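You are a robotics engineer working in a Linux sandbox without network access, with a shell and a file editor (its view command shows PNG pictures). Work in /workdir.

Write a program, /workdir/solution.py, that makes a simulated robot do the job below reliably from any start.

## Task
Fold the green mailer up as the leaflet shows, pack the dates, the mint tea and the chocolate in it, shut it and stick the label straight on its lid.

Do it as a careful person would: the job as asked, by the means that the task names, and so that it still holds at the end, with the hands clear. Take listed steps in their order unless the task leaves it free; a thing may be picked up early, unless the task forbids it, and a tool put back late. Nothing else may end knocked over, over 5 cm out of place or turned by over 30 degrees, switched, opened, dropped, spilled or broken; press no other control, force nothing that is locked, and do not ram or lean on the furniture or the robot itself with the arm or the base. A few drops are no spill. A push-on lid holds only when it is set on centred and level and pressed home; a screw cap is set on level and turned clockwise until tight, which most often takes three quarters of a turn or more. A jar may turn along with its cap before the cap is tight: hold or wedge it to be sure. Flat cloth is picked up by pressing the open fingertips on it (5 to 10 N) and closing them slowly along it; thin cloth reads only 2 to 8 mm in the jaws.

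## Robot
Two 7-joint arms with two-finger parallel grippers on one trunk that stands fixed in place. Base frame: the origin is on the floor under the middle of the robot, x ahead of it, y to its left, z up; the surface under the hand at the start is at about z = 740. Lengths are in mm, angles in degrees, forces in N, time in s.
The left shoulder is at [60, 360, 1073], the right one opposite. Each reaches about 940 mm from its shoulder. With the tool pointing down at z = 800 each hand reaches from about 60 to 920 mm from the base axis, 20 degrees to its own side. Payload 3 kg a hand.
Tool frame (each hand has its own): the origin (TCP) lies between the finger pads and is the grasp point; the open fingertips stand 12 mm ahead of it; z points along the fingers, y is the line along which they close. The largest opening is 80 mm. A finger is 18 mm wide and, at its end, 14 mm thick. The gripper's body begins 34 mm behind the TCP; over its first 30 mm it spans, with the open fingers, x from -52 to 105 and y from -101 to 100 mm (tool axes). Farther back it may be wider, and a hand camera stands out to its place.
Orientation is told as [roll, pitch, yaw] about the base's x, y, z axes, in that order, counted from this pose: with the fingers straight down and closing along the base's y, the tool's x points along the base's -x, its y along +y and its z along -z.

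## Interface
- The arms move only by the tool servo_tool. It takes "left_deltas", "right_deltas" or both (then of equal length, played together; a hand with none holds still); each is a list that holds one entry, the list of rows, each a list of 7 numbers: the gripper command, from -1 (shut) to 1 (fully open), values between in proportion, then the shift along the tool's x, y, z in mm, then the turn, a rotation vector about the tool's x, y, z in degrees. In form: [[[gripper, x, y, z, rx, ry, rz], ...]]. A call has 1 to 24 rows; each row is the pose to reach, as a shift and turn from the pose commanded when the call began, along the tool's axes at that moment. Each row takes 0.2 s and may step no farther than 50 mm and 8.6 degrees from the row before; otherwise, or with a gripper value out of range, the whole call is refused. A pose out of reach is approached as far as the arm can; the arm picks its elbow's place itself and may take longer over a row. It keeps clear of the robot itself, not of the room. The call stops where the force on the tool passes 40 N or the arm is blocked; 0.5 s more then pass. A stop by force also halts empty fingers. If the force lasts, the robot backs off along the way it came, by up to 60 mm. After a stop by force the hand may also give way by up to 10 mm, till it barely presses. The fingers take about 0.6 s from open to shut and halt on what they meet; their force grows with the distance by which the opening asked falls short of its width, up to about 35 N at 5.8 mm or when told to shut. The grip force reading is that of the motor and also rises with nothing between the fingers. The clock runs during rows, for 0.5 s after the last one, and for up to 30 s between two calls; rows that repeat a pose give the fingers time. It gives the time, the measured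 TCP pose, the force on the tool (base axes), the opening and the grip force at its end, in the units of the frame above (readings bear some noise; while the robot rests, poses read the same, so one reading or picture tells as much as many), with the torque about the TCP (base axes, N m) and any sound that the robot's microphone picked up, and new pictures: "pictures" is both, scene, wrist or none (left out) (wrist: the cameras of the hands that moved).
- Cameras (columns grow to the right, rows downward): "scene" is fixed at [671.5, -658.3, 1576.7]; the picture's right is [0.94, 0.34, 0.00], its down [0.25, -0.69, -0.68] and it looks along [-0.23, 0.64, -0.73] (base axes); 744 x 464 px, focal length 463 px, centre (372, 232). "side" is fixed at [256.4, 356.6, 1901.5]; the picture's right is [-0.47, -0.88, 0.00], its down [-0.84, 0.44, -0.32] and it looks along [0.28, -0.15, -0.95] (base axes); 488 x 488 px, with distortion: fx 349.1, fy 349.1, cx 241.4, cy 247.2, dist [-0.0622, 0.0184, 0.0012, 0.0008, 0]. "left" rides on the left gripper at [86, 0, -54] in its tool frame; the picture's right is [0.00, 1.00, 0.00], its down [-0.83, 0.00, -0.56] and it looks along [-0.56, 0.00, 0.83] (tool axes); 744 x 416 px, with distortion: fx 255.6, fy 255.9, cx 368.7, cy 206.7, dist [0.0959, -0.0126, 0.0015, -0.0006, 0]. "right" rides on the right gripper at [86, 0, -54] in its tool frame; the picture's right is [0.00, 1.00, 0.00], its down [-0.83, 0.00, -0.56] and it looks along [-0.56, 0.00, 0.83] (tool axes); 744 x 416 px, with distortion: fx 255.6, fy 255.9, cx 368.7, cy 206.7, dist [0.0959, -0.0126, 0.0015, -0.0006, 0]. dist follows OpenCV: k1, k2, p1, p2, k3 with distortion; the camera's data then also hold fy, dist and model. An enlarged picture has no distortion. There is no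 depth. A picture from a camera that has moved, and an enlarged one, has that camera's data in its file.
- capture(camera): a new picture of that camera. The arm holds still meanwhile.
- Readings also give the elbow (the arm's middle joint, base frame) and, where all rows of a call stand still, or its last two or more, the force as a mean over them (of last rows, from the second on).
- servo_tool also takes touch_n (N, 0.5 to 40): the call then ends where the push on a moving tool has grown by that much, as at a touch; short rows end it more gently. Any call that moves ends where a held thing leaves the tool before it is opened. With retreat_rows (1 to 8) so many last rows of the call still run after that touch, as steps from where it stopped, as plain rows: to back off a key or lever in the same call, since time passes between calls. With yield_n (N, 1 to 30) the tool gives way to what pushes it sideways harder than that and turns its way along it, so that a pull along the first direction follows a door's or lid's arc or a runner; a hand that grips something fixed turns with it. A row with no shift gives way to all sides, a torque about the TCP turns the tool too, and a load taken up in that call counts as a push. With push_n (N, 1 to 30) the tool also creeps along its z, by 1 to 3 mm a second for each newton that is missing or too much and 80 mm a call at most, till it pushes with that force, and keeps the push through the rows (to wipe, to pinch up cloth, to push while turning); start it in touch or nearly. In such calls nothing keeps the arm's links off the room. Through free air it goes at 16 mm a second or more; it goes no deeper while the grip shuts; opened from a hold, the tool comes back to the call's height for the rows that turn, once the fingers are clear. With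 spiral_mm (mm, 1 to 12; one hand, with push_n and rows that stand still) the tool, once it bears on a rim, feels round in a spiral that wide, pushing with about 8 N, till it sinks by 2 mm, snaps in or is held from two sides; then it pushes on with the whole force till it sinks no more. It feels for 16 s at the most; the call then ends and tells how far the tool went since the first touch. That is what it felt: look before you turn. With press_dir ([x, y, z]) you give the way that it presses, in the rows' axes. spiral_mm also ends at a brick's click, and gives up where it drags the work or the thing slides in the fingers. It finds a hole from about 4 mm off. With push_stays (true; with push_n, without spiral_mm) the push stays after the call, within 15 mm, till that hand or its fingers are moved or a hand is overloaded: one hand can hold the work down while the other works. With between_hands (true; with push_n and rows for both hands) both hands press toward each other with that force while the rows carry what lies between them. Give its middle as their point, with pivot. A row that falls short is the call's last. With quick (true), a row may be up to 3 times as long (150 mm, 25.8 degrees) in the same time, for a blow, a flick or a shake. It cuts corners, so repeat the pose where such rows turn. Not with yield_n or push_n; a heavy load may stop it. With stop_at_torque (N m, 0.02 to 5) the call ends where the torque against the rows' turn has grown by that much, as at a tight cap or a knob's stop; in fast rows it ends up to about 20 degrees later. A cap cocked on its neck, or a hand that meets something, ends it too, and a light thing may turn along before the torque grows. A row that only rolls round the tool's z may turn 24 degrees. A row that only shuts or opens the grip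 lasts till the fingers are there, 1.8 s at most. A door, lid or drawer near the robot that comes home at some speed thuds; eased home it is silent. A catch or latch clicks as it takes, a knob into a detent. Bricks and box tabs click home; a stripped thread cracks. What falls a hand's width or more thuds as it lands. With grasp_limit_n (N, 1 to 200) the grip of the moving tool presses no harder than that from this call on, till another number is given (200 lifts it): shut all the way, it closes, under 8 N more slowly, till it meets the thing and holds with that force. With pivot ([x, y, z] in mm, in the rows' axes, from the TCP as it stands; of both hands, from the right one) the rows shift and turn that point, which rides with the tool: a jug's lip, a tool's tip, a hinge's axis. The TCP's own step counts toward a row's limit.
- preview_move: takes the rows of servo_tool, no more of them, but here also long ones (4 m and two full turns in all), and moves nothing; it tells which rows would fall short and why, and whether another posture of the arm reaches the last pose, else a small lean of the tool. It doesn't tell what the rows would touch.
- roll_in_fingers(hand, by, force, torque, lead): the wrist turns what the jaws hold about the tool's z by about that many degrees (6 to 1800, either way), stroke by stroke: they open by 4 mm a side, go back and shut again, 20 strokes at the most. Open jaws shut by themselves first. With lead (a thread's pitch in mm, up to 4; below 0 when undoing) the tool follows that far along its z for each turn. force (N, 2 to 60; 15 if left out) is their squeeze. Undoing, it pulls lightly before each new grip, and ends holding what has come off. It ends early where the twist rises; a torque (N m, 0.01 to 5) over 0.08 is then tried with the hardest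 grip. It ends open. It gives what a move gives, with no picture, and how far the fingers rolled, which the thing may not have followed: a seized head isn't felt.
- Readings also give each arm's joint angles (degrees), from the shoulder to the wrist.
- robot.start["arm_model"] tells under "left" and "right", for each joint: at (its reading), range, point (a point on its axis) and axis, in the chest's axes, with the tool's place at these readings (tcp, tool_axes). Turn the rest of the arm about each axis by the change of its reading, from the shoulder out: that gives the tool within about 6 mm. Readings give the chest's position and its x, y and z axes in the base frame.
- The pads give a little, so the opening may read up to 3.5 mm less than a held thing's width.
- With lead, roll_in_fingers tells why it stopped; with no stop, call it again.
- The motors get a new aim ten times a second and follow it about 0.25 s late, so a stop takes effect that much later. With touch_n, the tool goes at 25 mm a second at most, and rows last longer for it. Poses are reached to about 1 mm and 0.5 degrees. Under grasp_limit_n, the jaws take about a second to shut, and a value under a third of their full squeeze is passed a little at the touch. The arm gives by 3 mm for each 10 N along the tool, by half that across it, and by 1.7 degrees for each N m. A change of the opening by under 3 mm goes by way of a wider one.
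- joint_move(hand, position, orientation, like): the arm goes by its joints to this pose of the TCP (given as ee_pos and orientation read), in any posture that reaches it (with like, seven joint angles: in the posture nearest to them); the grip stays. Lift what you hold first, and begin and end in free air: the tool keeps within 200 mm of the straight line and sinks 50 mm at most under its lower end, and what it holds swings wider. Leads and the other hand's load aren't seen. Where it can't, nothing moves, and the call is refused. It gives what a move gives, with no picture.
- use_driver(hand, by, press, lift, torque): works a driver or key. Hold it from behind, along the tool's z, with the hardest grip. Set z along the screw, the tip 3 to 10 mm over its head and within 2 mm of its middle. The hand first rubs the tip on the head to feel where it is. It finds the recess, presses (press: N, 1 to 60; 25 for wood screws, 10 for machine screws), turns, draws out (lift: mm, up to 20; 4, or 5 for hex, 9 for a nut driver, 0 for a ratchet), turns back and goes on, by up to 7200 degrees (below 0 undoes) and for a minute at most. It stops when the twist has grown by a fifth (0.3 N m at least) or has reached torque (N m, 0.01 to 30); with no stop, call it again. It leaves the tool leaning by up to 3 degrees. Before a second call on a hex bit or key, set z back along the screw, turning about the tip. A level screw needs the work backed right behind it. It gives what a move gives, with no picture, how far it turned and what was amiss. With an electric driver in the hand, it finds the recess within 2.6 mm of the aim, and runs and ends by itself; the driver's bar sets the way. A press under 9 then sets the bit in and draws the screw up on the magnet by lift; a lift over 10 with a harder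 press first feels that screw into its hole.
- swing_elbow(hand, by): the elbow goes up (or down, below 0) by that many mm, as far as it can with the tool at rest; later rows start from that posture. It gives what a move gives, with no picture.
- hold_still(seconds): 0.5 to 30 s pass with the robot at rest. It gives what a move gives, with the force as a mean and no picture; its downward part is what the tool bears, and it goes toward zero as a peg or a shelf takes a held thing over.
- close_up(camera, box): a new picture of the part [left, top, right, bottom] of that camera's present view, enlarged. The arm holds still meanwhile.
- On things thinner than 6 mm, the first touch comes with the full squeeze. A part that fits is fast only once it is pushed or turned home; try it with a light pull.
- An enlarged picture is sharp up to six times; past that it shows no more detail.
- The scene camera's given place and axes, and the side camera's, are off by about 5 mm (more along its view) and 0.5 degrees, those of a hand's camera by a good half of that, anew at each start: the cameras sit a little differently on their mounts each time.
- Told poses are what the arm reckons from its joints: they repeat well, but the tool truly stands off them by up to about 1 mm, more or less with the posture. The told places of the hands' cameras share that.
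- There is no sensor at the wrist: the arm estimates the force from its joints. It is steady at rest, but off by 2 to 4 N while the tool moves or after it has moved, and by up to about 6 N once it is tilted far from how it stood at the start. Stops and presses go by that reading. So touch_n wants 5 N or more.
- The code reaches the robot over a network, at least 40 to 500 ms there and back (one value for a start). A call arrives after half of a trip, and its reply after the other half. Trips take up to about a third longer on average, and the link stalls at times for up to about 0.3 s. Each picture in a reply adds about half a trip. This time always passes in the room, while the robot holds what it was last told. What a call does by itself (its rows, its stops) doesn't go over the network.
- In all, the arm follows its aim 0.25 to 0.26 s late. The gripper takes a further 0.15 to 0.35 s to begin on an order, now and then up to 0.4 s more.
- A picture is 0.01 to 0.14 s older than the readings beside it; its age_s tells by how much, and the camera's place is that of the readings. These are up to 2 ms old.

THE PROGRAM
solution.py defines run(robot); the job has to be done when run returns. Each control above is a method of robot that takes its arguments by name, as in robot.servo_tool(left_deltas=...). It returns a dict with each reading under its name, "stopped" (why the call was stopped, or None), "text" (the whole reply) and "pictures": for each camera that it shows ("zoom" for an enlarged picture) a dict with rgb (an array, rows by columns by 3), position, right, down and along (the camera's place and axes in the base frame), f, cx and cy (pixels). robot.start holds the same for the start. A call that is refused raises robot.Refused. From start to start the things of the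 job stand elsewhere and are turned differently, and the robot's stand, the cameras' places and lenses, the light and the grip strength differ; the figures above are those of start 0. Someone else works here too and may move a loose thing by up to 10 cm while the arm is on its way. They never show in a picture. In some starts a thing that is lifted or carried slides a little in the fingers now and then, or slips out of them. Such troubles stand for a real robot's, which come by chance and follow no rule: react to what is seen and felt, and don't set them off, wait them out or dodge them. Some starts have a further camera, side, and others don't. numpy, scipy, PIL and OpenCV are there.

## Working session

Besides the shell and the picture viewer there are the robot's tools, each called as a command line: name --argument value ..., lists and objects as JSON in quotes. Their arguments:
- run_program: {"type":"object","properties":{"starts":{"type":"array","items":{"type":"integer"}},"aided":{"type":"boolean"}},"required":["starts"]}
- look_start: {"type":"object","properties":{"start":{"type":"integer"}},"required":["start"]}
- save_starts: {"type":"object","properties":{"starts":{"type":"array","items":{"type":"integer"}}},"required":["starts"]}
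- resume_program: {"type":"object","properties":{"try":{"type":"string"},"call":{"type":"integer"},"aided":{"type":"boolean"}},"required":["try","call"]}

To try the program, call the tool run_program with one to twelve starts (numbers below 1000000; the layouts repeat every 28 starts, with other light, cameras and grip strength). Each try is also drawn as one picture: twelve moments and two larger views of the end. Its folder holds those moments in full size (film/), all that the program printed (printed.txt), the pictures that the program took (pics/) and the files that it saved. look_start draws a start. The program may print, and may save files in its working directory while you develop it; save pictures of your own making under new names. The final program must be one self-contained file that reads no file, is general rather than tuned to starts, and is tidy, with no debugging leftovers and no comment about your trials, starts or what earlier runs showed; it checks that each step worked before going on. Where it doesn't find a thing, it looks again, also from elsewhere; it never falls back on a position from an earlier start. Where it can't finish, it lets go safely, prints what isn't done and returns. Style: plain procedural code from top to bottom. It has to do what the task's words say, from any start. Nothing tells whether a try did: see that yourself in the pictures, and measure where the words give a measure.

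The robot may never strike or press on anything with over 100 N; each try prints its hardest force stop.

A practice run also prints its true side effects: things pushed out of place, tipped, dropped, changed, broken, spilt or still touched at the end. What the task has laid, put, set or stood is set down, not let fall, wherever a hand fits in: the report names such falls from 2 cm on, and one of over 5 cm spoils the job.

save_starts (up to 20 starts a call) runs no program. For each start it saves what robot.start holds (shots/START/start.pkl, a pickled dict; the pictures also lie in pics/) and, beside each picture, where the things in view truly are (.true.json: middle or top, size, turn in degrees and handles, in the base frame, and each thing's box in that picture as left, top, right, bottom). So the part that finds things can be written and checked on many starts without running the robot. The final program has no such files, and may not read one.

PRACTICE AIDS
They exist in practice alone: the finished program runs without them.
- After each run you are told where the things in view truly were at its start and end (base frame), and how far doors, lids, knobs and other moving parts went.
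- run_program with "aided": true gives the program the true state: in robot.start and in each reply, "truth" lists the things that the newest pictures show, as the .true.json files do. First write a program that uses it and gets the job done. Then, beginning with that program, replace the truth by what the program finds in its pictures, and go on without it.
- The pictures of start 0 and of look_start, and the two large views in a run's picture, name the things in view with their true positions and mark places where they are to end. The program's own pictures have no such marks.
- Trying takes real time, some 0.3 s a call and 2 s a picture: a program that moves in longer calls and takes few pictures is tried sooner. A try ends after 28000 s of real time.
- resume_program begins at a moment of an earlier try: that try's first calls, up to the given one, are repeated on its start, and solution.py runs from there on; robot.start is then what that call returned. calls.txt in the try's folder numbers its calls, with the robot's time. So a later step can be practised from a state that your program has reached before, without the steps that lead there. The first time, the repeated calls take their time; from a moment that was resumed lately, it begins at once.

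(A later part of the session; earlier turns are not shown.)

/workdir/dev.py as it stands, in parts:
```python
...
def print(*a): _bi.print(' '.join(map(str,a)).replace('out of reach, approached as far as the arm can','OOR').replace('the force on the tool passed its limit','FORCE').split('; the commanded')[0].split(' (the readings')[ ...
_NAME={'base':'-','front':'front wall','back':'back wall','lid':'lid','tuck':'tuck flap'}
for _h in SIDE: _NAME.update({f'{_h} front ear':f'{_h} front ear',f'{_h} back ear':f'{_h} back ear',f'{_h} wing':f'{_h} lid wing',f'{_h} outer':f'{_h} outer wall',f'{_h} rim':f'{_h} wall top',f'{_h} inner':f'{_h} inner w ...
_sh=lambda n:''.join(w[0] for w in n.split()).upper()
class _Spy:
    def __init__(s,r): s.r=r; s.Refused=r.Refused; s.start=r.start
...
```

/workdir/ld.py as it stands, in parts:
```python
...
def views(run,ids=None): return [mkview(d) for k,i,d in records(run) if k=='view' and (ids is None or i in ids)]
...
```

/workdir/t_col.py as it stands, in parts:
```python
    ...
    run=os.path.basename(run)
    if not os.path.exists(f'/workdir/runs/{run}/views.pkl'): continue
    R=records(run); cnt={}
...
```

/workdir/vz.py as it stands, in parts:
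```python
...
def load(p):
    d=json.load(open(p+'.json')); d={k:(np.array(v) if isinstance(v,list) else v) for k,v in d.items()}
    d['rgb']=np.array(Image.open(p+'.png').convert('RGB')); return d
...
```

```bash
cd /workdir; cat src/70_lid.py src/80_label.py; cat sc.py; cat mk.py
```

```text
def beside_lid(s, behind, y, up, grip=FIST, roll=0, lean=90, point=TIP, recline=0):
    """The hand lies level beside the upright lid, `behind` its plane and `up` from the table along it."""
    slope = known['back'] + known['lid'] - recline
    x, z = lid_hinge() + (up - HEIGHT) * unit(slope) + behind * unit(slope - 90)
    return at(x, s * y, z, s * 90, lx=90 - slope - roll, ly=s * lean, grip=grip, point=point)


def lid_hinge():
    return (WALL_X, HALF_CARD) + HEIGHT * unit(known['back'])


def fold_wing(attempt, hand):
    def arc(angle):
        y, ahead = 52 * unit(angle) + HALF_CARD * unit(angle - 90)
        return beside_lid(s, -ahead, 92 + y, 130, lean=lean, point=(0, s * BACK, 12))

    def finger(behind, y):
        return beside_lid(s, behind, y, 130, lean=lean)

    s, wing, lean = SIDE[hand], f'{hand} wing', 90 if hand == 'left' else 80
    if hand == 'left':
        hold_side_wall()
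    else:
        hold_front_wall('left', 'right')
    go(hand, beside_lid(s, 30, 200, 240, lean=50), finger(30, 190), finger(28, 144), step=25)
    go(hand, *[arc(angle) for angle in range(0, 91, 10)], finger(-55, 80), finger(-48, 56), step=5)
    if hand == 'right':
        known.update(back=83.0, lid=1.0)  # the last push leans the back wall as far as its ears let it
    go(hand, finger(-22 + 2 * min(attempt, 2), 56), step=5)
    dwell(5)
    go(hand, finger(-50, 56), finger(-55, 100), finger(-55, 150), step=10)
    park(hand, by(hand, y=s * 50, z=60))
    known[wing] = 93.0
    look({wing: (60, 114)})
    require(wing, 91 - attempt)


def fold_tuck(attempt):
    """Pinch the tuck flap, break the lid's own crease with this long lever, then bend the flap."""
    def pinch(angle, y, grip, recline=0):
        up, ahead = 42 * unit(angle)
        return beside_lid(1, -ahead, y, HEIGHT + LID_DEPTH + up, grip, roll=angle, recline=recline)

    hold_side_wall()
    start = known['tuck']
    go('left', at(0, 190, 200, grip=50), pinch(start, 150, 50), pinch(start, 62, 50), step=25)
    go('left', pinch(start, 62, 0), wait=3)
    if not attempt:
        go('left', *[pinch(start, 62, 0, recline) for recline in (8, 16, 23, 12, 0)], step=5)
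    go('left', *[pinch(angle, 62, 0) for angle in np.linspace(start, 100, 17)])
    dwell(3)
    go('left', *[pinch(angle, 62, 0) for angle in range(96, 59, -6)], *[pinch(60, 62, 40)] * 4)
    go('left', pinch(60, 140, 40), step=13)
    park('left', by('left', y=60))
    known['tuck'] = 56.0
    look({'lid': (-18, 12), 'tuck': (0, 90), 'left wing': (-21, 9)})
    require('tuck', 42, 80)


def open_lid(attempt):
    """Bend the lid far back by its wing, to make room for the hand that packs."""
    def edge(angle, out=63.5, y=70):
        x, z = (60, 74) + 57 * unit(angle) + out * unit(angle + 90)
        return at(x, y, z, 90, lx=-angle, ly=90, grip=FIST, point=(-8.8, 0, 12))

    hold_side_wall()
    go('left', edge(83, 78, 150), step=25)
    go('left', edge(83, 78), step=13)
    go('left', *[edge(angle) for angle in (83, *range(70, -11, -10))], step=6)
    dwell(4)
    go('left', *[edge(angle) for angle in (0, 10, 20, 30)], edge(30, 80), edge(30, 80, 140), step=10)
    park('left')
    known['lid'] = -60.0
    look({'lid': (-81, 24)})
    require('lid', -90, -48)


# ---------------------------------------------------------------- packing

GRIP_INSET = 16  # a good is taken this near to one end, so that its other end can dip to the box's floor
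CARRY_HEIGHT = 135
SOFT_GRIP = 5


def in_box(frame):
    x, y, _ = into(mailer(), frame[:3, 3])
    return abs(x) < WALL_X - 15 and abs(y) < WALL_Y - 45


def seek_good(name):
    """Look for a good from high up, at one place after the other."""
    for x, y in (room.places[name][:2, 3], (known['x'], known['y'] + 60), (500, 350), (620, 450)):
        settle('left', by('left', z=max(0, 200 - tip('left')[2])),
               at(np.clip(x, 420, 640), y, 260, -45, 14, -14, 80, frame=shift(0, 0, known['z'])))
        frame = find_good([picture('left')], name, (x, y), 260)
        if frame is not None:
            return frame
    raise Setback(f'the {name} was not found')


def over_good(name):
    """Bring the open hand down over a good until it stays put; gives its frame, with y toward the robot."""
    frame = room.places[name]
    for height in (130, 55, 55, 55, 55, 55):
        x, y, z = frame[:3, 3]
        bearing = np.degrees(np.arctan2(y - SHOULDER['left'][1], x - SHOULDER['left'][0]))
        grasp = shift(x, y, z) @ turn(z=wrap(yaw_of(frame), bearing - 30, 180) + 90)
        way = [at(0, 25, up, -90, grip=80, frame=grasp) for up in (190, height)]
        near = np.linalg.norm(rig.aim['left'][:2, 3] - (x, y)) < 90
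        settle('left', *(way[1:] if near else [by('left', z=max(0, 190 - tip('left')[2])), *way]))
        view = picture('left')
        found = find_good([view], name, (x, y), 130)
        frame = room.places[name] = seek_good(name) if found is None else found
        if in_box(frame):
            return None, view
        if height < 100 and np.linalg.norm(frame[:2, 3] - (x, y)) < 8 and found is not None:
            return shift(*frame[:3, 3]) @ turn(z=wrap(yaw_of(frame) + 90, yaw_of(grasp), 180)), view
    raise Setback(f'the {name} does not stay put')


def hemmed_in(view, name, grasp, y):
    """Whether another good lies where the fingers would go down beside this one."""
    xs = np.outer((-1, 1), GOODS[name][1] / 2 + np.arange(4, 24, 1.5))
    pixels = [project(view, out_of(grasp, grid(xs, y + np.arange(-12, 13, 2), z))) for z in (0, GOODS_HEIGHT)]
    return any(np.minimum(*[sample(view, other, layer) for layer in pixels]).mean() > 0.02
               for other in GOODS if other != name)


def take_good(name, lean):
    """Grip a good by its near end, after pushing that out from between its neighbours if need be."""
    def finger(y, z, grip, ly=lean):
        return at(0, y, z, -90, ly=ly, grip=grip, frame=grasp)

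    length, width = GOODS[name]
    y = length / 2 - GRIP_INSET
    grasp, view = over_good(name)
    if grasp is None:
        return
    push = next((push for push in range(0, 51, 10) if not hemmed_in(view, name, grasp, y + push)), 50)
    if push:
        go('left', finger(-length / 2 - 20, 50, FIST, 12), finger(-length / 2 - 20, 20, FIST, 12), step=13)
        go('left', finger(-length / 2 - 20, 4, FIST, 12), finger(push - length / 2 - 6, 4, FIST, 12), step=5, touch_n=9)
        go('left', finger(push - length / 2 - 15, 4, FIST, 12), finger(push - length / 2 - 15, 55, FIST, 12), step=13)
        grasp, view = over_good(name)
        if hemmed_in(view, name, grasp, y):
            raise Setback(f'there is no room for the fingers beside the {name}')
    go('left', finger(y, 24, width + 12), step=13, wait=2)
    feel('left', finger(y, 0 if push else -BOARD_HEIGHT, None))
    floor = tip('left')[2] - BOARD_HEIGHT
    if floor > 6:
        raise Setback(f'the fingers met something beside the {name}')
    z = 4 if floor > -4 else 4 - BOARD_HEIGHT
    go('left', finger(y, z, None), finger(y, z, 0), wait=7, grasp_limit_n=SOFT_GRIP)
    rig.carried = width, finger(y, CARRY_HEIGHT - BOARD_HEIGHT, None), finger(y, z, None)
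    check_grip(name)
    go('left', finger(y, 20, 0), rig.carried[1], step=20)
    check_grip(name)


def check_grip(name):
    if abs(opening('left') - GOODS[name][1]) > 8:
        raise Setback(f'the {name} is not in the fingers')


def pack(attempt, name):
    """Lay a good on the stack in the box; the hand's body comes to just above the walls."""
    def put(z, grip=0):
        return at(3, length / 2 - GRIP_INSET, z, -90, grip=grip)

    layer, (length, width) = list(GOODS).index(name), GOODS[name]
    if known['lid'] > -35:
        open_lid(attempt)
    hold_side_wall()
    take_good(name, (15, 6, 0)[layer])
    if rig.carried:
        go('left', at(-10, 170, CARRY_HEIGHT, -90), step=25)
        approach('left', lambda: [put(CARRY_HEIGHT)], step=20)
        check_grip(name)
        go('left', put(100), step=13)
        go('left', put((36, 36, 40)[layer]), step=5, touch_n=15)
        check_grip(name)
        rig.carried, room.places[name] = None, mailer()
        go('left', by('left', grip=width + 7), wait=5)
        go('left', put(100, None), step=8, grasp_limit_n=200)
    settle('left', by('left', z=50), at(-5, 0, 190, -90, ly=-10, grip=80))
    frame = find_good([picture('left')], name, mailer()[:2, 3], 110, 3 + GOODS_HEIGHT * layer)
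    if frame is None or not in_box(frame):
        raise Setback(f'the {name} is not in the box')


# ---------------------------------------------------------------- shutting

def shut_lid(attempt):
    """Raise the lid, take lid and tuck flap as a roof between the fingers, lead the flap in, press."""
    def hinge(angle):
        return np.array([np.interp(angle, (20, 80), (60, 50)), HEIGHT + HALF_CARD])

    def peg(angle, y=72, above=0):
        x, z = hinge(angle) + 78 * unit(angle) + np.interp(angle, (10, 30, 80, 105), (13, 17, 17, 11)) * unit(angle - 90)
        return at(x, y, z + above, 90, lx=np.interp(angle, (25, 100), (0, 75)), ly=90, grip=FIST)

    def roof(angle, below_ridge, roll, lean=90):
        x, z = hinge(angle) + (LID_DEPTH - below_ridge) * unit(angle) + HALF_CARD * unit(angle - 90)
        return at(x, 66, z, 90, lx=roll, ly=lean, grip=54, point=(-8.8, -27, 12))

    hold_side_wall()
    go('left', at(20, 160, 200, grip=FIST), peg(10, 140, 100), peg(10, 125), step=25)
    go('left', *[peg(angle) for angle in range(10, 111, 10)], step=10)
    go('left', roof(105, 20, 75), step=5, wait=1)
    known.update(back=89.0, lid=10.0)
    look({'lid': (-12, 24)})
    go('left', *[roof(*place) for place in ((108, 20, 50), (111, 22, 29), (116, 30, 17), (122, 38, 7), (128, 46, -3),
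                                            (133, 50, -7), (140, 51, -12), (147, 52, -16), (153, 52, -18))], step=3, swing=5)
    go('left', roof(158, 46, -14, 88), roof(164, 40, -6, 85), roof(170, 38, 0, 82), step=2)
    del rig.holds['right']
    settle('right', by('right', z=15), by('right', y=-40, z=60), step=13)
    go('right', at(-40, -100, 160, grip=FIST), at(-40, -60, 160, 90), at(-38, -20, 115, 90), step=25)
    go('right', at(-38, -20, 84, 90), step=3)
    go('left', by('left', z=20), by('left', y=100, z=90), step=20)
    go('right', by('right'), wait=20, push_n=14)
    park('left')
    go('right', by('right', z=20), step=1.5)
    park('right', by('right', z=60))
    known.update(lid=91.0, tuck=88.0)
    look({'back': (90, 90), 'lid': (40, 94)})
    require('lid', 81)
    known.update(lid=91.0, tuck=88.0)
    rig.latched += ['back', 'tuck', 'left wing', 'right wing']


# ---------------------------------------------------------------- the label

LABEL_Y = -15  # its place on the lid
LID_TOP = HEIGHT + 2.5


def corner_pinch(slant):
    """The tool, in the label's frame, with its pads flat on the label's near right corner."""
    return at(0, -LABEL_PINCH, 0, -90, lx=-90, frame=shift(0, -LABEL_PINCH, 0) @ turn(z=slant) @ shift(0, LABEL_PINCH, 0))[0]


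def take_label():
    """Pinch the corner that stands out from the feeder; gives the slant of the fingers to the label."""
    def reach(back, z, grip):
        return at(-back, 0, z, -90, lx=-55, grip=grip, frame=frame @ shift(0, -LABEL_PINCH, 0) @ turn(z=slant))

    frame = room.places['label']
    for height, span in ((130, 130), (260, 300), (130, 130)):
        settle('right', at(40, 0, height, lx=15, grip=80, frame=shift(*frame[:3, 3])))
        views = [picture('right')]
        found = find_label(views, frame[:2, 3], span)
        if found is not None:
            frame = room.places['label'] = found
            if height < 200:
                break
    frame = fit_label(views, frame, (10, 10, 1, 0.01, 0.01, 10))[1]
    x, y = frame[:2, 3] - SHOULDER['right']
    slant = np.clip(np.degrees(np.arctan2(y, x)) + 25 - yaw_of(frame), 45, 55)
    settle('right', at(-20, -60, 120, 0, ly=-35, grip=24, frame=shift(*frame[:3, 3])), reach(45, 55, 24), step=25)
    frame = fit_label(views + [picture('right')], frame, (5, 5, 1, 0.01, 0.01, 3))[1]
    go('right', reach(35, 3, 24), step=13)
    go('right', reach(0, 1, 24), step=5)
    go('right', *[reach(0, 1, 0)] * 3, reach(0, 25, 0), step=2)
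    go('right', reach(5, 85, 0), step=10)
    return slant


def stick_label(attempt):
    """Lay the label's far edge on the lid, pin it with the left hand and draw the right one away."""
    def held(slope, tilt, above=0):
        chord = 35 + LABEL_PINCH - 2.4 * np.radians(1.6 * max(0, tilt - slope)) ** 2
        x, z = (39, LID_TOP + above) + chord * unit(180 - slope)
        return mailer() @ shift(x, LABEL_Y, z) @ turn(y=tilt)

    def pin(z):
        return at(36, LABEL_Y + 12, z, -90, ly=20, grip=FIST)

    look()
    settle('left', at(70, 80, 170, -135, lx=18, ly=18, grip=80))
    grasp = corner_pinch(take_label())
    settle('right', (held(54, 48, 50) @ grasp, None), (held(54, 48, 12) @ grasp, None), step=25)
    views = [picture('left')]
    known.update(fit(BOX, views, known, {'x': 3, 'y': 3, 'yaw': 2}))
    x, y, _, _, _, yaw = fit_label(views, held(54, 54, 12), (8, 8, 1, 2, 5, 15))[0]
    grasp = np.linalg.inv(shift(x, y, 0) @ turn(z=yaw)) @ grasp
    go('right', *[(held(*place) @ grasp, None) for place in ((54, 48, 6), (53, 48), (43, 51), (34, 55), (25, 58))], step=2)
    go('left', pin(150), pin(100), step=20)
    go('left', pin(LID_TOP + 7), step=5)
    keep_pushing('left', 10)
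    go('right', by('right', grip=8), wait=4)
    go('right', by('right', x=-8, y=-32), step=2)
    park('right', by('right', y=-120, z=80))
    park('left', by('left', z=40))


def press_label(attempt):
    """Press the whole label on with the fingertips, and measure how it lies."""
    look({'lid': (79, 94)})
    flat = mailer() @ shift(-LABEL_PINCH, LABEL_Y, LID_TOP)
    (*_, skew), frame = fit_label([picture(hand) for hand in SIDE], flat, (8, 8, 2, 2, 3, 10))
    middle, y, _ = into(mailer(), out_of(frame, (LABEL_PINCH, 0, 0)))
    settle('right', by('right', y=-100))
    settle('left', at(middle + 27, y, LID_TOP + 20, grip=FIST))
    for grip in (FIST, 34):
        for x in middle + np.linspace(27, -27, 5):
            top = LID_TOP - (WALL_X - x) / 20  # the shut lid slopes a little into the box
            go('left', by('left', z=12), at(x, y, top + 9, grip=grip), at(x, y, top + 1.5), step=13)
            bear_down('left', 10)
    park('left', by('left', z=60))
    look({'lid': (79, 94)})
    require('lid', 81)
    print(f'The label lies {abs(skew):.1f} degrees off square.')

"""sc.py RUN n1 n2.. [r=radius mm] [px=size]: scene pictures nearest to calls, cropped round the mailer"""
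import sys,glob,json,numpy as np
from PIL import Image,ImageDraw
a=dict(x.split('=') for x in sys.argv[2:] if '=' in x); r=float(a.get('r',300)); px=int(a.get('px',420))
d=sorted(glob.glob(f'/workdir/runs/{sys.argv[1]}*'))[0]; F=sorted(glob.glob(d+'/pics/*scene.png')); TR=[json.loads(l) for l in open(d+'/trace.jsonl')]
C=json.load(open(d+'/scenes.json')) if glob.glob(d+'/scenes.json') else None
ims=[]
for n in [int(x) for x in sys.argv[2:] if '=' not in x]:
    i=int(np.argmin([abs(c-n) for c in C]))-len(C) if C else n; f=F[i]; c=json.load(open(f[:-4]+'.json')) if glob.glob(f[:-4]+'.json') else json.load(open(sorted(glob.glob(d+'/pics/*scene.json'))[0]))
    k=min(TR,key=lambda t:abs(t['n']-(n if C else 9999)))['known']; p=np.array([k['x'],k['y'],830])-c['position']; z=p@c['along']; u,v=c['cx']+c['f']*(p@c['right'])/z,c['cy']+c['f']*(p@c['down'])/z; w=c['f']*r/z
    im=Image.open(f).convert('RGB').resize((px,px),Image.LANCZOS,box=(max(0,u-w),max(0,v-w),min(744,u+w),min(464,v+w))); ImageDraw.Draw(im).text((3,3),str(C[i] if C else n),fill='red'); ims.append(im)
k=min(len(ims),int(a.get('cols',3))); o=Image.new('RGB',(px*k,px*-(-len(ims)//k))); [o.paste(m,(px*(i%k),px*(i//k))) for i,m in enumerate(ims)]; o.save('/workdir/pics/a.png')
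"""mk.py final | [stop=N] [tries=N] [from=RUN:STEP]"""
import sys,glob,pickle,zlib,base64,numpy as np
a=dict(x.split('=') for x in sys.argv[1:] if '=' in x)
s=''.join(open(f).read() for f in sorted(glob.glob('/workdir/src/*.py')))
if 'final' not in sys.argv:
    st=None
    if 'from' in a:
        r,k=a['from'].split(':'); d=sorted(glob.glob(f'/workdir/runs/{r}*'))[0]; x=pickle.load(open(f'{d}/state{k}.pkl','rb'))
        x['room']={k:(v.round().astype(np.int16) if isinstance(v,np.ndarray) and v.ndim==2 and v.size>100 else v) for k,v in x['room'].items()}
        st=base64.b64encode(zlib.compress(pickle.dumps(x))).decode(); print('resume',d.split('/')[-1],'call',x['n'])
    s+=open('/workdir/dev.py').read()+f"_STOP={a.get('stop',99)}; _TRIES={a.get('tries',9)}; _STATE={st!r}\n"
    if 'add' in a: s+=open(a['add']).read()
open('/workdir/solution.py','w').write(s); compile(s,'solution.py','exec')
```

View /workdir/runs/077_start455264/film.png

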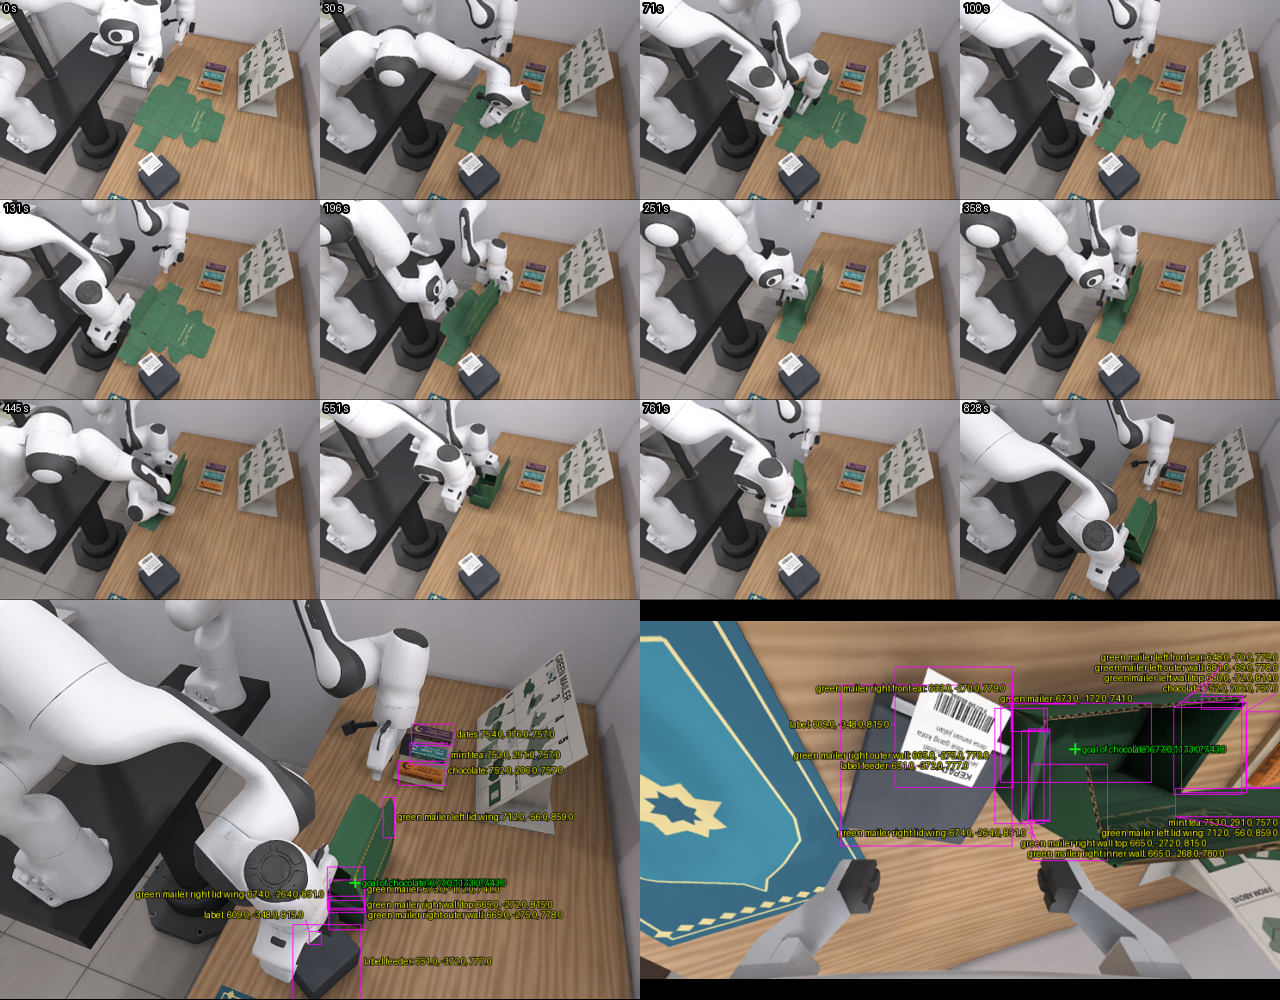

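```bash
cd /workdir; cat dev.py | head -120; python3 - <<'E'
import json
for l in open('runs/077_start455264/trace.jsonl'):
    t=json.loads(l)
    if 280<=t['n']<=312:
        print({k:v for k,v in t.items() if k not in('known',)})
        break
E
ls runs/077_start455264/pics | grep png | sed -n 75,100p
```

```text
# ======== DEV WRAPPER ========
import pickle as _pk, json as _js, time as _tm, builtins as _bi, traceback as _tb, base64 as _b64, zlib as _zl
_D=SimpleNamespace(n=0,T={},seen=set(),L=open('log.txt','w',buffering=1),V=open('views.pkl','wb'),TR=open('trace.jsonl','w',buffering=1),k=0,step=0,views=[],fresh={},nv=0)
def print(*a): _bi.print(' '.join(map(str,a)).replace('out of reach, approached as far as the arm can','OOR').replace('the force on the tool passed its limit','FORCE').split('; the commanded')[0].split(' (the readings')[0][:230 if 'Not done' not in a[0] else 50],file=_D.L)
_NAME={'base':'-','front':'front wall','back':'back wall','lid':'lid','tuck':'tuck flap'}
for _h in SIDE: _NAME.update({f'{_h} front ear':f'{_h} front ear',f'{_h} back ear':f'{_h} back ear',f'{_h} wing':f'{_h} lid wing',f'{_h} outer':f'{_h} outer wall',f'{_h} rim':f'{_h} wall top',f'{_h} inner':f'{_h} inner wall'})
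_sh=lambda n:''.join(w[0] for w in n.split()).upper()
class _Spy:
    def __init__(s,r): s.r=r; s.Refused=r.Refused; s.start=r.start
    def __getattr__(s,name):
        def call(**kw):
            r=getattr(s.r,name)(**kw); _D.n+=1
            t=r.get('truth') or []; t=t['things'] if isinstance(t,dict) else t
            if name in('capture','close_up'): _D.fresh.update({x['name']:x for x in t})
            else: _D.fresh={x['name']:x for x in t}
            _D.T.update(_D.fresh)
            if 'left_ee_pos' in r and name!='capture':
                w=[f'{f.name}:{f.lineno}' for f in _tb.extract_stack() if 'solution' in f.filename and f.name not in('go','move','call','run','perform','settle','<module>')]
                _bi.print(_js.dumps(dict(n=_D.n,step=_D.step,where=w,known={k:round(float(known[k]),1) for k in('x','y','z','yaw')},**{k:v for k,v in r.items() if k not in('pictures','arm_model','text','n')}),default=lambda a:np.asarray(a).tolist()),file=_D.TR)
                if r.get('stopped') or 'out of reach' in r['text']: print(f'  ![{_D.n}]',w,str(r.get('stopped') or [l for l in r['text'].split('\n') if 'reach' in l])[:200])
                if r.get('heard'): print(f'  heard[{_D.n}]',w[-1:],r['heard'])
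            return r
        return call
_picture=picture
def picture(hand):
    v=_picture(hand); v.id=_D.nv; _D.nv+=1
    s={**v.shot,'rgb':cv2.imencode('.png',np.asarray(v.shot['rgb']))[1]}
    _pk.dump(('view',v.id,dict(hand=hand,shot=s,hands=v.hands,truth=dict(_D.fresh),n=_D.n,step=_D.step,known=dict(known))),_D.V); _D.V.flush(); return v
def _cmp(tag,names=()):
    T=_D.fresh; m=T.get('green mailer'); s=f'  [{_D.n}] v{_D.nv-1} {tag} ({known["x"]:.0f},{known["y"]:.0f},{known["yaw"]:.0f})'
    if m: s+=f' err({known["x"]-m["centre"][0]:.1f},{known["y"]-m["centre"][1]:.1f},{wrap(known["yaw"]-m["yaw"]-90):.1f})'+(f' tilt{m["tilt"]}' if m['tilt'] else '')
    for n,k in _NAME.items():
        t=T.get('green mailer '+k)
        if n in names or (t and abs(t['now']-known[n])>4 and 'rim' not in n): s+=f' {_sh(n)}={known[n]:.0f}'+(f'/{t["now"]:.0f}' if t else '')
    print(s)
_measure=measure
def measure(views,values,doubts):
    r=_measure(views,values,doubts); _D.q.append(f'{min(r.quality,.99):.2f}'[1:]+'('+str(int(r.merit))+''.join(' '+_sh(n) for n in r.misfits[:4])+')'); return r
_look=look
def look(doubts=None,*a,**k):
    before=dict(known); _D.q=[]
    try: _look(doubts,*a,**k)
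    finally:
        _pk.dump(('look',_D.nv-1,dict(before=before,after=dict(known),doubts=doubts,kw=k,latched=list(rig.latched),truth=dict(_D.fresh),step=_D.step)),_D.V); _D.V.flush()
        _cmp('q'+'>'.join(map(str,_D.q)),doubts or ())
_fit_label=fit_label
def fit_label(views,frame,spread):
    _pk.dump(('label',_D.nv-1,dict(ids=[v.id for v in views],frame=frame,spread=spread,known=dict(known))),_D.V)
    r=_fit_label(views,frame,spread); t=_D.fresh.get('label')
    print(f'  label v{_D.nv-1}',np.round(r[0],1).tolist(),t and ('err',np.round(out_of(r[1],(LABEL_PINCH,0,0))-t['centre'],1).tolist(),round(yaw_of(r[1])-t['yaw']-90,1))); return r
_find_good=find_good
def find_good(views,name,*a):
    r=_find_good(views,name,*a); t=_D.fresh.get(name) or _D.T.get(name)
    if r is None: print(f'  {name} v{_D.nv-1} NONE',t and t['centre'])
    elif t:
        e=np.r_[r[:3,3]+[0,0,8]-t['centre'],wrap(yaw_of(r)-t['yaw'],0,180)]
        if abs(e).max()>2.5: print(f'  {name} v{_D.nv-1} err',e.round(1).tolist())
    return r
_perform=perform
def perform(what,tries,step,*a):
    _pk.dump(dict(n=_D.n,step=_D.step,known=known,room=vars(room),rig={k:v for k,v in vars(rig).items() if k not in('robot','reply')}),open(f'state{_D.step}.pkl','wb'))
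    print(f'#{_D.step} [{_D.n}] t={rig.reply["clock"]:.0f} {what}')
    r=_perform(what,min(tries,_TRIES),step,*a); _D.step+=1; _truth(); return r
_D.last={}; _D.sc=[]
def _truth():
    if not _D.T: return
    rig.robot.capture(camera='scene'); o=[]; _D.sc.append(_D.n); _js.dump(_D.sc,open('scenes.json','w'))
    for n,k in _NAME.items():
        t=_D.T.get('green mailer '+k)
        if t and abs(t['now']-_D.last.get(n,0))>2.5: _D.last[n]=t['now']; o.append(f'{_sh(n)}={t["now"]:.0f}')
    if o: print('  T',*o)
_clear=clear_away
def clear_away(): _truth(); _clear()
_run=run; _PATCH=lambda:None
def run(robot):
    if _STATE and robot.start['clock']>5:
        s=_pk.loads(_zl.decompress(_b64.b64decode(_STATE))); known.update(s['known']); vars(room).update(s['room']); vars(rig).update(s['rig']); _D.n=s['n']; _D.step=s['step']; _PATCH()
        rig.robot,rig.reply=_Spy(robot),robot.start
        for st in STEPS[_D.step:_STOP]:
            if not perform(*st): print('GAVE UP'); break
    else:
        STEPS[:]=STEPS[:_STOP]; _run(_Spy(robot))
    print('END t=',rig.reply['clock'])
{'n': 280, 'step': 14, 'where': ['fold_tuck:1225', 'hold_side_wall:883', 'press_on:802'], 'stopped': None, 'clock': 603.1, 'left_ee_pos': [493.1, 169.4, 915.0], 'left_orientation': [-14.9, 0.2, 5.2], 'left_contact_force': [0.7, -1.1, 0.0], 'left_ft_torque': [0.19, 0.14, -0.04], 'left_grip_width': 80.0, 'left_grasp_force': 0.1, 'left_joint angles': [6.8, 0.9, 15.5, 145.6, 27.3, 29.6, 4.1], 'left_elbow': [141.2, 327.9, 1387.9], 'right_ee_pos': [538.1, -142.8, 831.1], 'right_orientation': [0.1, 69.8, -84.7], 'right_contact_force': [-1.0, -0.3, 2.6], 'right_ft_torque': [-0.12, -0.09, 0.16], 'right_grip_width': 58.0, 'right_grasp_force': 0.0, 'right_joint angles': [-10.2, 32.5, 16.8, 126.1, 76.9, 63.7, 25.4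], 'right_elbow': [296.9, -378.0, 1297.2], "right joints allow a turn about the tool's z of": [90.0, -300.0], 'chest position': [0.0, 0.1, 1072.9], 'chest axes': [[1.0, 0.0, 0.0], [0.0, 1.0, 0.0], [0.0, 0.0, 1.0]]}
299_left.png
300_right.png
303_left.png
304_right.png
315_left.png
316_right.png
321_left.png
322_right.png
331_left.png
332_right.png
342_left.png
343_right.png
349_left.png
350_right.png
352_left.png
353_right.png
355_left.png
356_right.png
363_left.png
364_right.png
368_left.png
369_right.png
371_left.png
372_right.png
381_left.png
382_right.png
```

```bash
cd /workdir; cat > tr.py <<'E'
"""tr.py RUN a b: readings of calls a..b"""
import sys,json,glob
d=sorted(glob.glob(f'/workdir/runs/{sys.argv[1]}*'))[0]
for l in open(d+'/trace.jsonl'):
    t=json.loads(l)
    if int(sys.argv[2])<=t['n']<=int(sys.argv[3]):
        r=lambda v:[round(x) for x in v]
        print(t['n'],t['clock'],t['where'][-2:],*[f"{h[0]}{r(t[h+'_ee_pos'])} F{r(t[h+'_contact_force'])} w{t[h+'_grip_width']}" for h in('left','right')],(t['stopped'] or '')[:40])
E
python3 tr.py 077_start455264 280 356
cat > vw.py <<'E'
"""vw.py RUN id id ...: wrist views to pics/a.png"""
import sys,glob,pickle,cv2,numpy as np
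d=sorted(glob.glob(f'/workdir/runs/{sys.argv[1]}*'))[0]; ids=[int(x) for x in sys.argv[2:]]; f=open(d+'/views.pkl','rb'); V={}
while 1:
    try: k,i,x=pickle.load(f)
    except EOFError: break
    if k=='view' and i in ids:
        im=cv2.imdecode(x['shot']['rgb'],1)[...,::-1].copy(); cv2.putText(im,f"v{i} {x['hand']} [{x['n']}]",(5,20),0,.6,(0,0,255),2); V[i]=im
ims=[V[i] for i in ids]
if len(ims)%2: ims.append(ims[0]*0)
o=np.vstack([np.hstack(ims[i:i+2]) for i in range(0,len(ims),2)]); cv2.imwrite('/workdir/pics/a.png',cv2.resize(o,None,fx=.85,fy=.85,interpolation=cv2.INTER_AREA))
E
python3 vw.py 077_start455264 78 79 80 81 82 83
```

```text
280 603.1 ['hold_side_wall:883', 'press_on:802'] l[493, 169, 915] F[1, -1, 0] w80.0 r[538, -143, 831] F[-1, 0, 3] w58.0 
281 604.5 ['keep_pushing:236', 'bear_down:231'] l[493, 169, 915] F[1, -1, 0] w80.0 r[538, -143, 827] F[-2, -2, 1] w58.0 
282 605.9 ['keep_pushing:236', 'bear_down:231'] l[493, 169, 915] F[2, -1, 1] w80.0 r[538, -142, 820] F[0, -3, 3] w58.0 
283 607.2 ['keep_pushing:236', 'bear_down:231'] l[493, 169, 915] F[2, -1, 0] w80.0 r[538, -143, 815] F[-2, -1, 2] w58.0 
284 608.6 ['keep_pushing:236', 'bear_down:231'] l[493, 169, 915] F[2, 0, 0] w80.0 r[538, -142, 810] F[0, 0, 1] w58.0 
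285 610.0 ['keep_pushing:236', 'bear_down:231'] l[493, 169, 915] F[2, 0, -1] w80.0 r[538, -142, 804] F[-1, -3, 1] w58.0 
286 611.5 ['hold_side_wall:884', 'keep_pushing:237'] l[493, 169, 915] F[2, 0, -1] w80.0 r[538, -142, 785] F[-3, -1, 1] w58.0 
289 617.4 ['fold_tuck:1227'] l[598, 77, 953] F[2, -2, -2] w50.0 r[538, -142, 772] F[-3, 0, 12] w58.0 
290 618.5 ['fold_tuck:1227'] l[600, 55, 952] F[0, -2, -1] w50.0 r[538, -142, 772] F[-3, 1, 10] w58.0 
291 620.3 ['fold_tuck:1228'] l[599, 55, 953] F[0, -2, -2] w2.8 r[538, -142, 772] F[-4, 0, 10] w58.0 
292 625.7 ['fold_tuck:1230'] l[600, 56, 953] F[2, -4, -2] w2.8 r[538, -142, 772] F[-2, 0, 11] w58.0 
293 629.6 ['fold_tuck:1231'] l[551, 51, 911] F[2, -2, 1] w2.8 r[538, -142, 772] F[-2, 0, 10] w58.0 
294 633.2 ['fold_tuck:1232', 'dwell:260'] l[551, 51, 910] F[1, -2, 1] w2.8 r[538, -142, 772] F[-2, 0, 9] w58.0 
295 636.6 ['fold_tuck:1233'] l[561, 53, 938] F[3, -2, -1] w39.7 r[538, -142, 772] F[-4, -1, 9] w58.0 
296 638.4 ['fold_tuck:1234'] l[554, 130, 938] F[3, -2, -1] w39.7 r[538, -142, 772] F[-3, -1, 8] w58.0 
297 642.3 ['fold_tuck:1235', 'park:765'] l[490, 175, 921] F[2, -1, 1] w79.7 r[538, -142, 772] F[-5, 0, 11] w58.0 
300 647.0 ['hold_side_wall:879', 'let_go:784'] l[490, 175, 921] F[1, -2, 1] w79.7 r[546, -222, 824] F[-2, 0, 1] w58.0 
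301 650.8 ['let_go:785', 'park:765'] l[490, 175, 921] F[0, -1, 1] w79.7 r[570, -225, 907] F[0, -2, -1] w80.0 
302 654.6 ['hold_front_wall:866', 'slide:833'] l[490, 175, 921] F[3, 0, 2] w79.7 r[450, -405, 1010] F[0, -1, 0] w80.0 
303 658.8 ['pinch_front_wall:817', 'approach:792'] l[496, 32, 849] F[0, 0, 0] w55.7 r[450, -405, 1010] F[-2, -1, 1] w80.0 
306 661.8 ['pinch_front_wall:817', 'approach:792'] l[509, -19, 848] F[0, 0, 2] w55.7 r[450, -405, 1010] F[-1, -1, -1] w80.0 
309 664.8 ['pinch_front_wall:817', 'approach:792'] l[514, -73, 848] F[1, -1, 1] w55.7 r[450, -405, 1010] F[-1, 0, -1] w80.0 
312 666.9 ['clear_away:1535', 'let_go:779'] l[514, -73, 848] F[0, -1, 1] w67.7 r[450, -405, 1010] F[-1, 0, -1] w80.0 
313 669.6 ['clear_away:1535', 'let_go:784'] l[508, -74, 958] F[1, -2, -1] w67.7 r[450, -405, 1010] F[-2, -1, 0] w80.0 
314 673.0 ['let_go:785', 'park:765'] l[545, 18, 921] F[2, -1, 0] w79.7 r[450, -405, 1010] F[-1, 0, 0] w80.0 
315 674.2 ['clear_away:1535', 'let_go:779'] l[545, 18, 921] F[2, -1, 0] w79.7 r[450, -405, 1010] F[-1, 0, 0] w80.0 
316 675.0 ['clear_away:1535', 'let_go:784'] l[545, 18, 921] F[2, -1, 0] w79.7 r[450, -405, 1010] F[-1, 0, 0] w80.0 
317 677.3 ['let_go:785', 'park:765'] l[546, 18, 921] F[1, -2, 1] w79.7 r[602, -384, 922] F[1, -2, 0] w80.0 
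320 684.7 ['hold_front_wall:866', 'slide:833'] l[545, 18, 921] F[2, -1, -2] w79.7 r[450, -404, 1011] F[-1, -1, 0] w80.0 
321 688.9 ['pinch_front_wall:817', 'approach:792'] l[516, -132, 849] F[0, 1, 1] w55.7 r[450, -404, 1011] F[-1, -1, 0] w80.0 
324 691.9 ['pinch_front_wall:817', 'approach:792'] l[538, -134, 849] F[-1, -2, 1] w55.7 r[450, -404, 1011] F[-1, -2, -1] w80.0 
327 693.9 ['slide:834', 'pinch_front_wall:818'] l[556, -132, 805] F[0, -1, 1] w55.7 r[450, -404, 1011] F[-1, -2, 0] w80.0 
328 696.9 ['slide:834', 'pinch_front_wall:820'] l[550, -132, 804] F[1, 1, 3] w2.8 r[450, -404, 1011] F[0, -1, 0] w80.0 
329 701.9 ['hold_front_wall:866', 'slide:839'] l[466, 75, 809] F[1, 0, 2] w2.8 r[450, -404, 1011] F[-1, -2, 2] w80.0 
330 703.0 ['hold_front_wall:866', 'slide:840'] l[466, 75, 805] F[0, -1, 3] w2.8 r[450, -404, 1011] F[-2, -1, 0] w80.0 
331 704.2 ['keep_pushing:236', 'bear_down:231'] l[466, 75, 805] F[-2, 1, 12] w2.8 r[450, -404, 1011] F[-1, -1, 0] w80.0 
332 705.2 ['keep_pushing:236', 'bear_down:231'] l[466, 75, 805] F[-3, 3, 14] w2.8 r[450, -404, 1012] F[0, -1, 1] w80.0 
333 706.7 ['hold_front_wall:869', 'keep_pushing:237'] l[466, 75, 804] F[-4, 4, 18] w2.8 r[450, -404, 1012] F[-2, -1, -1] w80.0 
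334 709.5 ['hold_front_wall:870', 'park:765'] l[466, 74, 804] F[-2, -1, 18] w2.8 r[528, -184, 923] F[0, -2, 0] w80.0 
337 711.9 ['hold_side_wall:882', 'let_go:779'] l[467, 75, 798] F[2, -1, 0] w62.3 r[528, -184, 922] F[0, -1, 0] w80.0 
338 714.7 ['hold_side_wall:882', 'let_go:784'] l[456, 74, 907] F[1, -1, 2] w62.3 r[528, -184, 922] F[0, -2, 1] w80.0 
339 718.1 ['let_go:785', 'park:765'] l[492, 222, 914] F[0, -1, 1] w80.0 r[528, -184, 922] F[0, -1, 0] w80.0 
340 722.7 ['press_on:801', 'approach:792'] l[492, 222, 914] F[0, 0, 1] w80.0 r[541, -88, 872] F[-2, -1, 2] w58.0 
343 724.9 ['hold_side_wall:883', 'press_on:802'] l[492, 222, 914] F[0, -1, 1] w80.0 r[538, -90, 831] F[-1, -2, 1] w58.0 
344 726.2 ['keep_pushing:236', 'bear_down:231'] l[492, 222, 914] F[0, -1, 1] w80.0 r[538, -90, 826] F[0, -2, 2] w58.0 
345 727.6 ['keep_pushing:236', 'bear_down:231'] l[492, 222, 914] F[0, 0, 0] w80.0 r[537, -90, 820] F[-1, -1, 1] w58.0 
346 729.0 ['keep_pushing:236', 'bear_down:231'] l[492, 222, 914] F[0, -1, -1] w80.0 r[538, -89, 815] F[-2, -3, 2] w58.0 
347 730.3 ['keep_pushing:236', 'bear_down:231'] l[492, 222, 914] F[1, -1, 0] w80.0 r[537, -89, 810] F[-1, -1, 3] w58.0 
348 731.7 ['keep_pushing:236', 'bear_down:231'] l[492, 222, 914] F[1, 0, 0] w80.0 r[537, -89, 806] F[-2, -1, 0] w58.0 
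349 733.3 ['hold_side_wall:884', 'keep_pushing:237'] l[492, 222, 914] F[2, 0, 0] w80.0 r[537, -89, 784] F[0, -1, 2] w58.0 
352 739.1 ['fold_wing:1206'] l[589, 188, 875] F[1, -1, -2] w2.0 r[538, -89, 772] F[-3, 0, 11] w58.0 
353 744.5 ['fold_wing:1207'] l[522, 138, 868] F[4, 24, 10] w1.2 r[538, -96, 772] F[-6, -17, 11] w58.6 
354 746.2 ['fold_wing:1207'] l[521, 129, 869] F[3, 2, 0] w1.6 r[539, -108, 772] F[-2, -7, 3] w58.6 stopped in row 6 (left hand): the force 
355 747.4 ['fold_wing:1207'] l[532, 154, 867] F[2, -3, -2] w2.0 r[540, -103, 772] F[-3, -1, 2] w58.0 
356 748.8 ['clear_away:1535', 'let_go:779'] l[532, 154, 866] F[1, -2, -1] w14.0 r[540, -103, 772] F[-3, -1, 2] w58.0 
```

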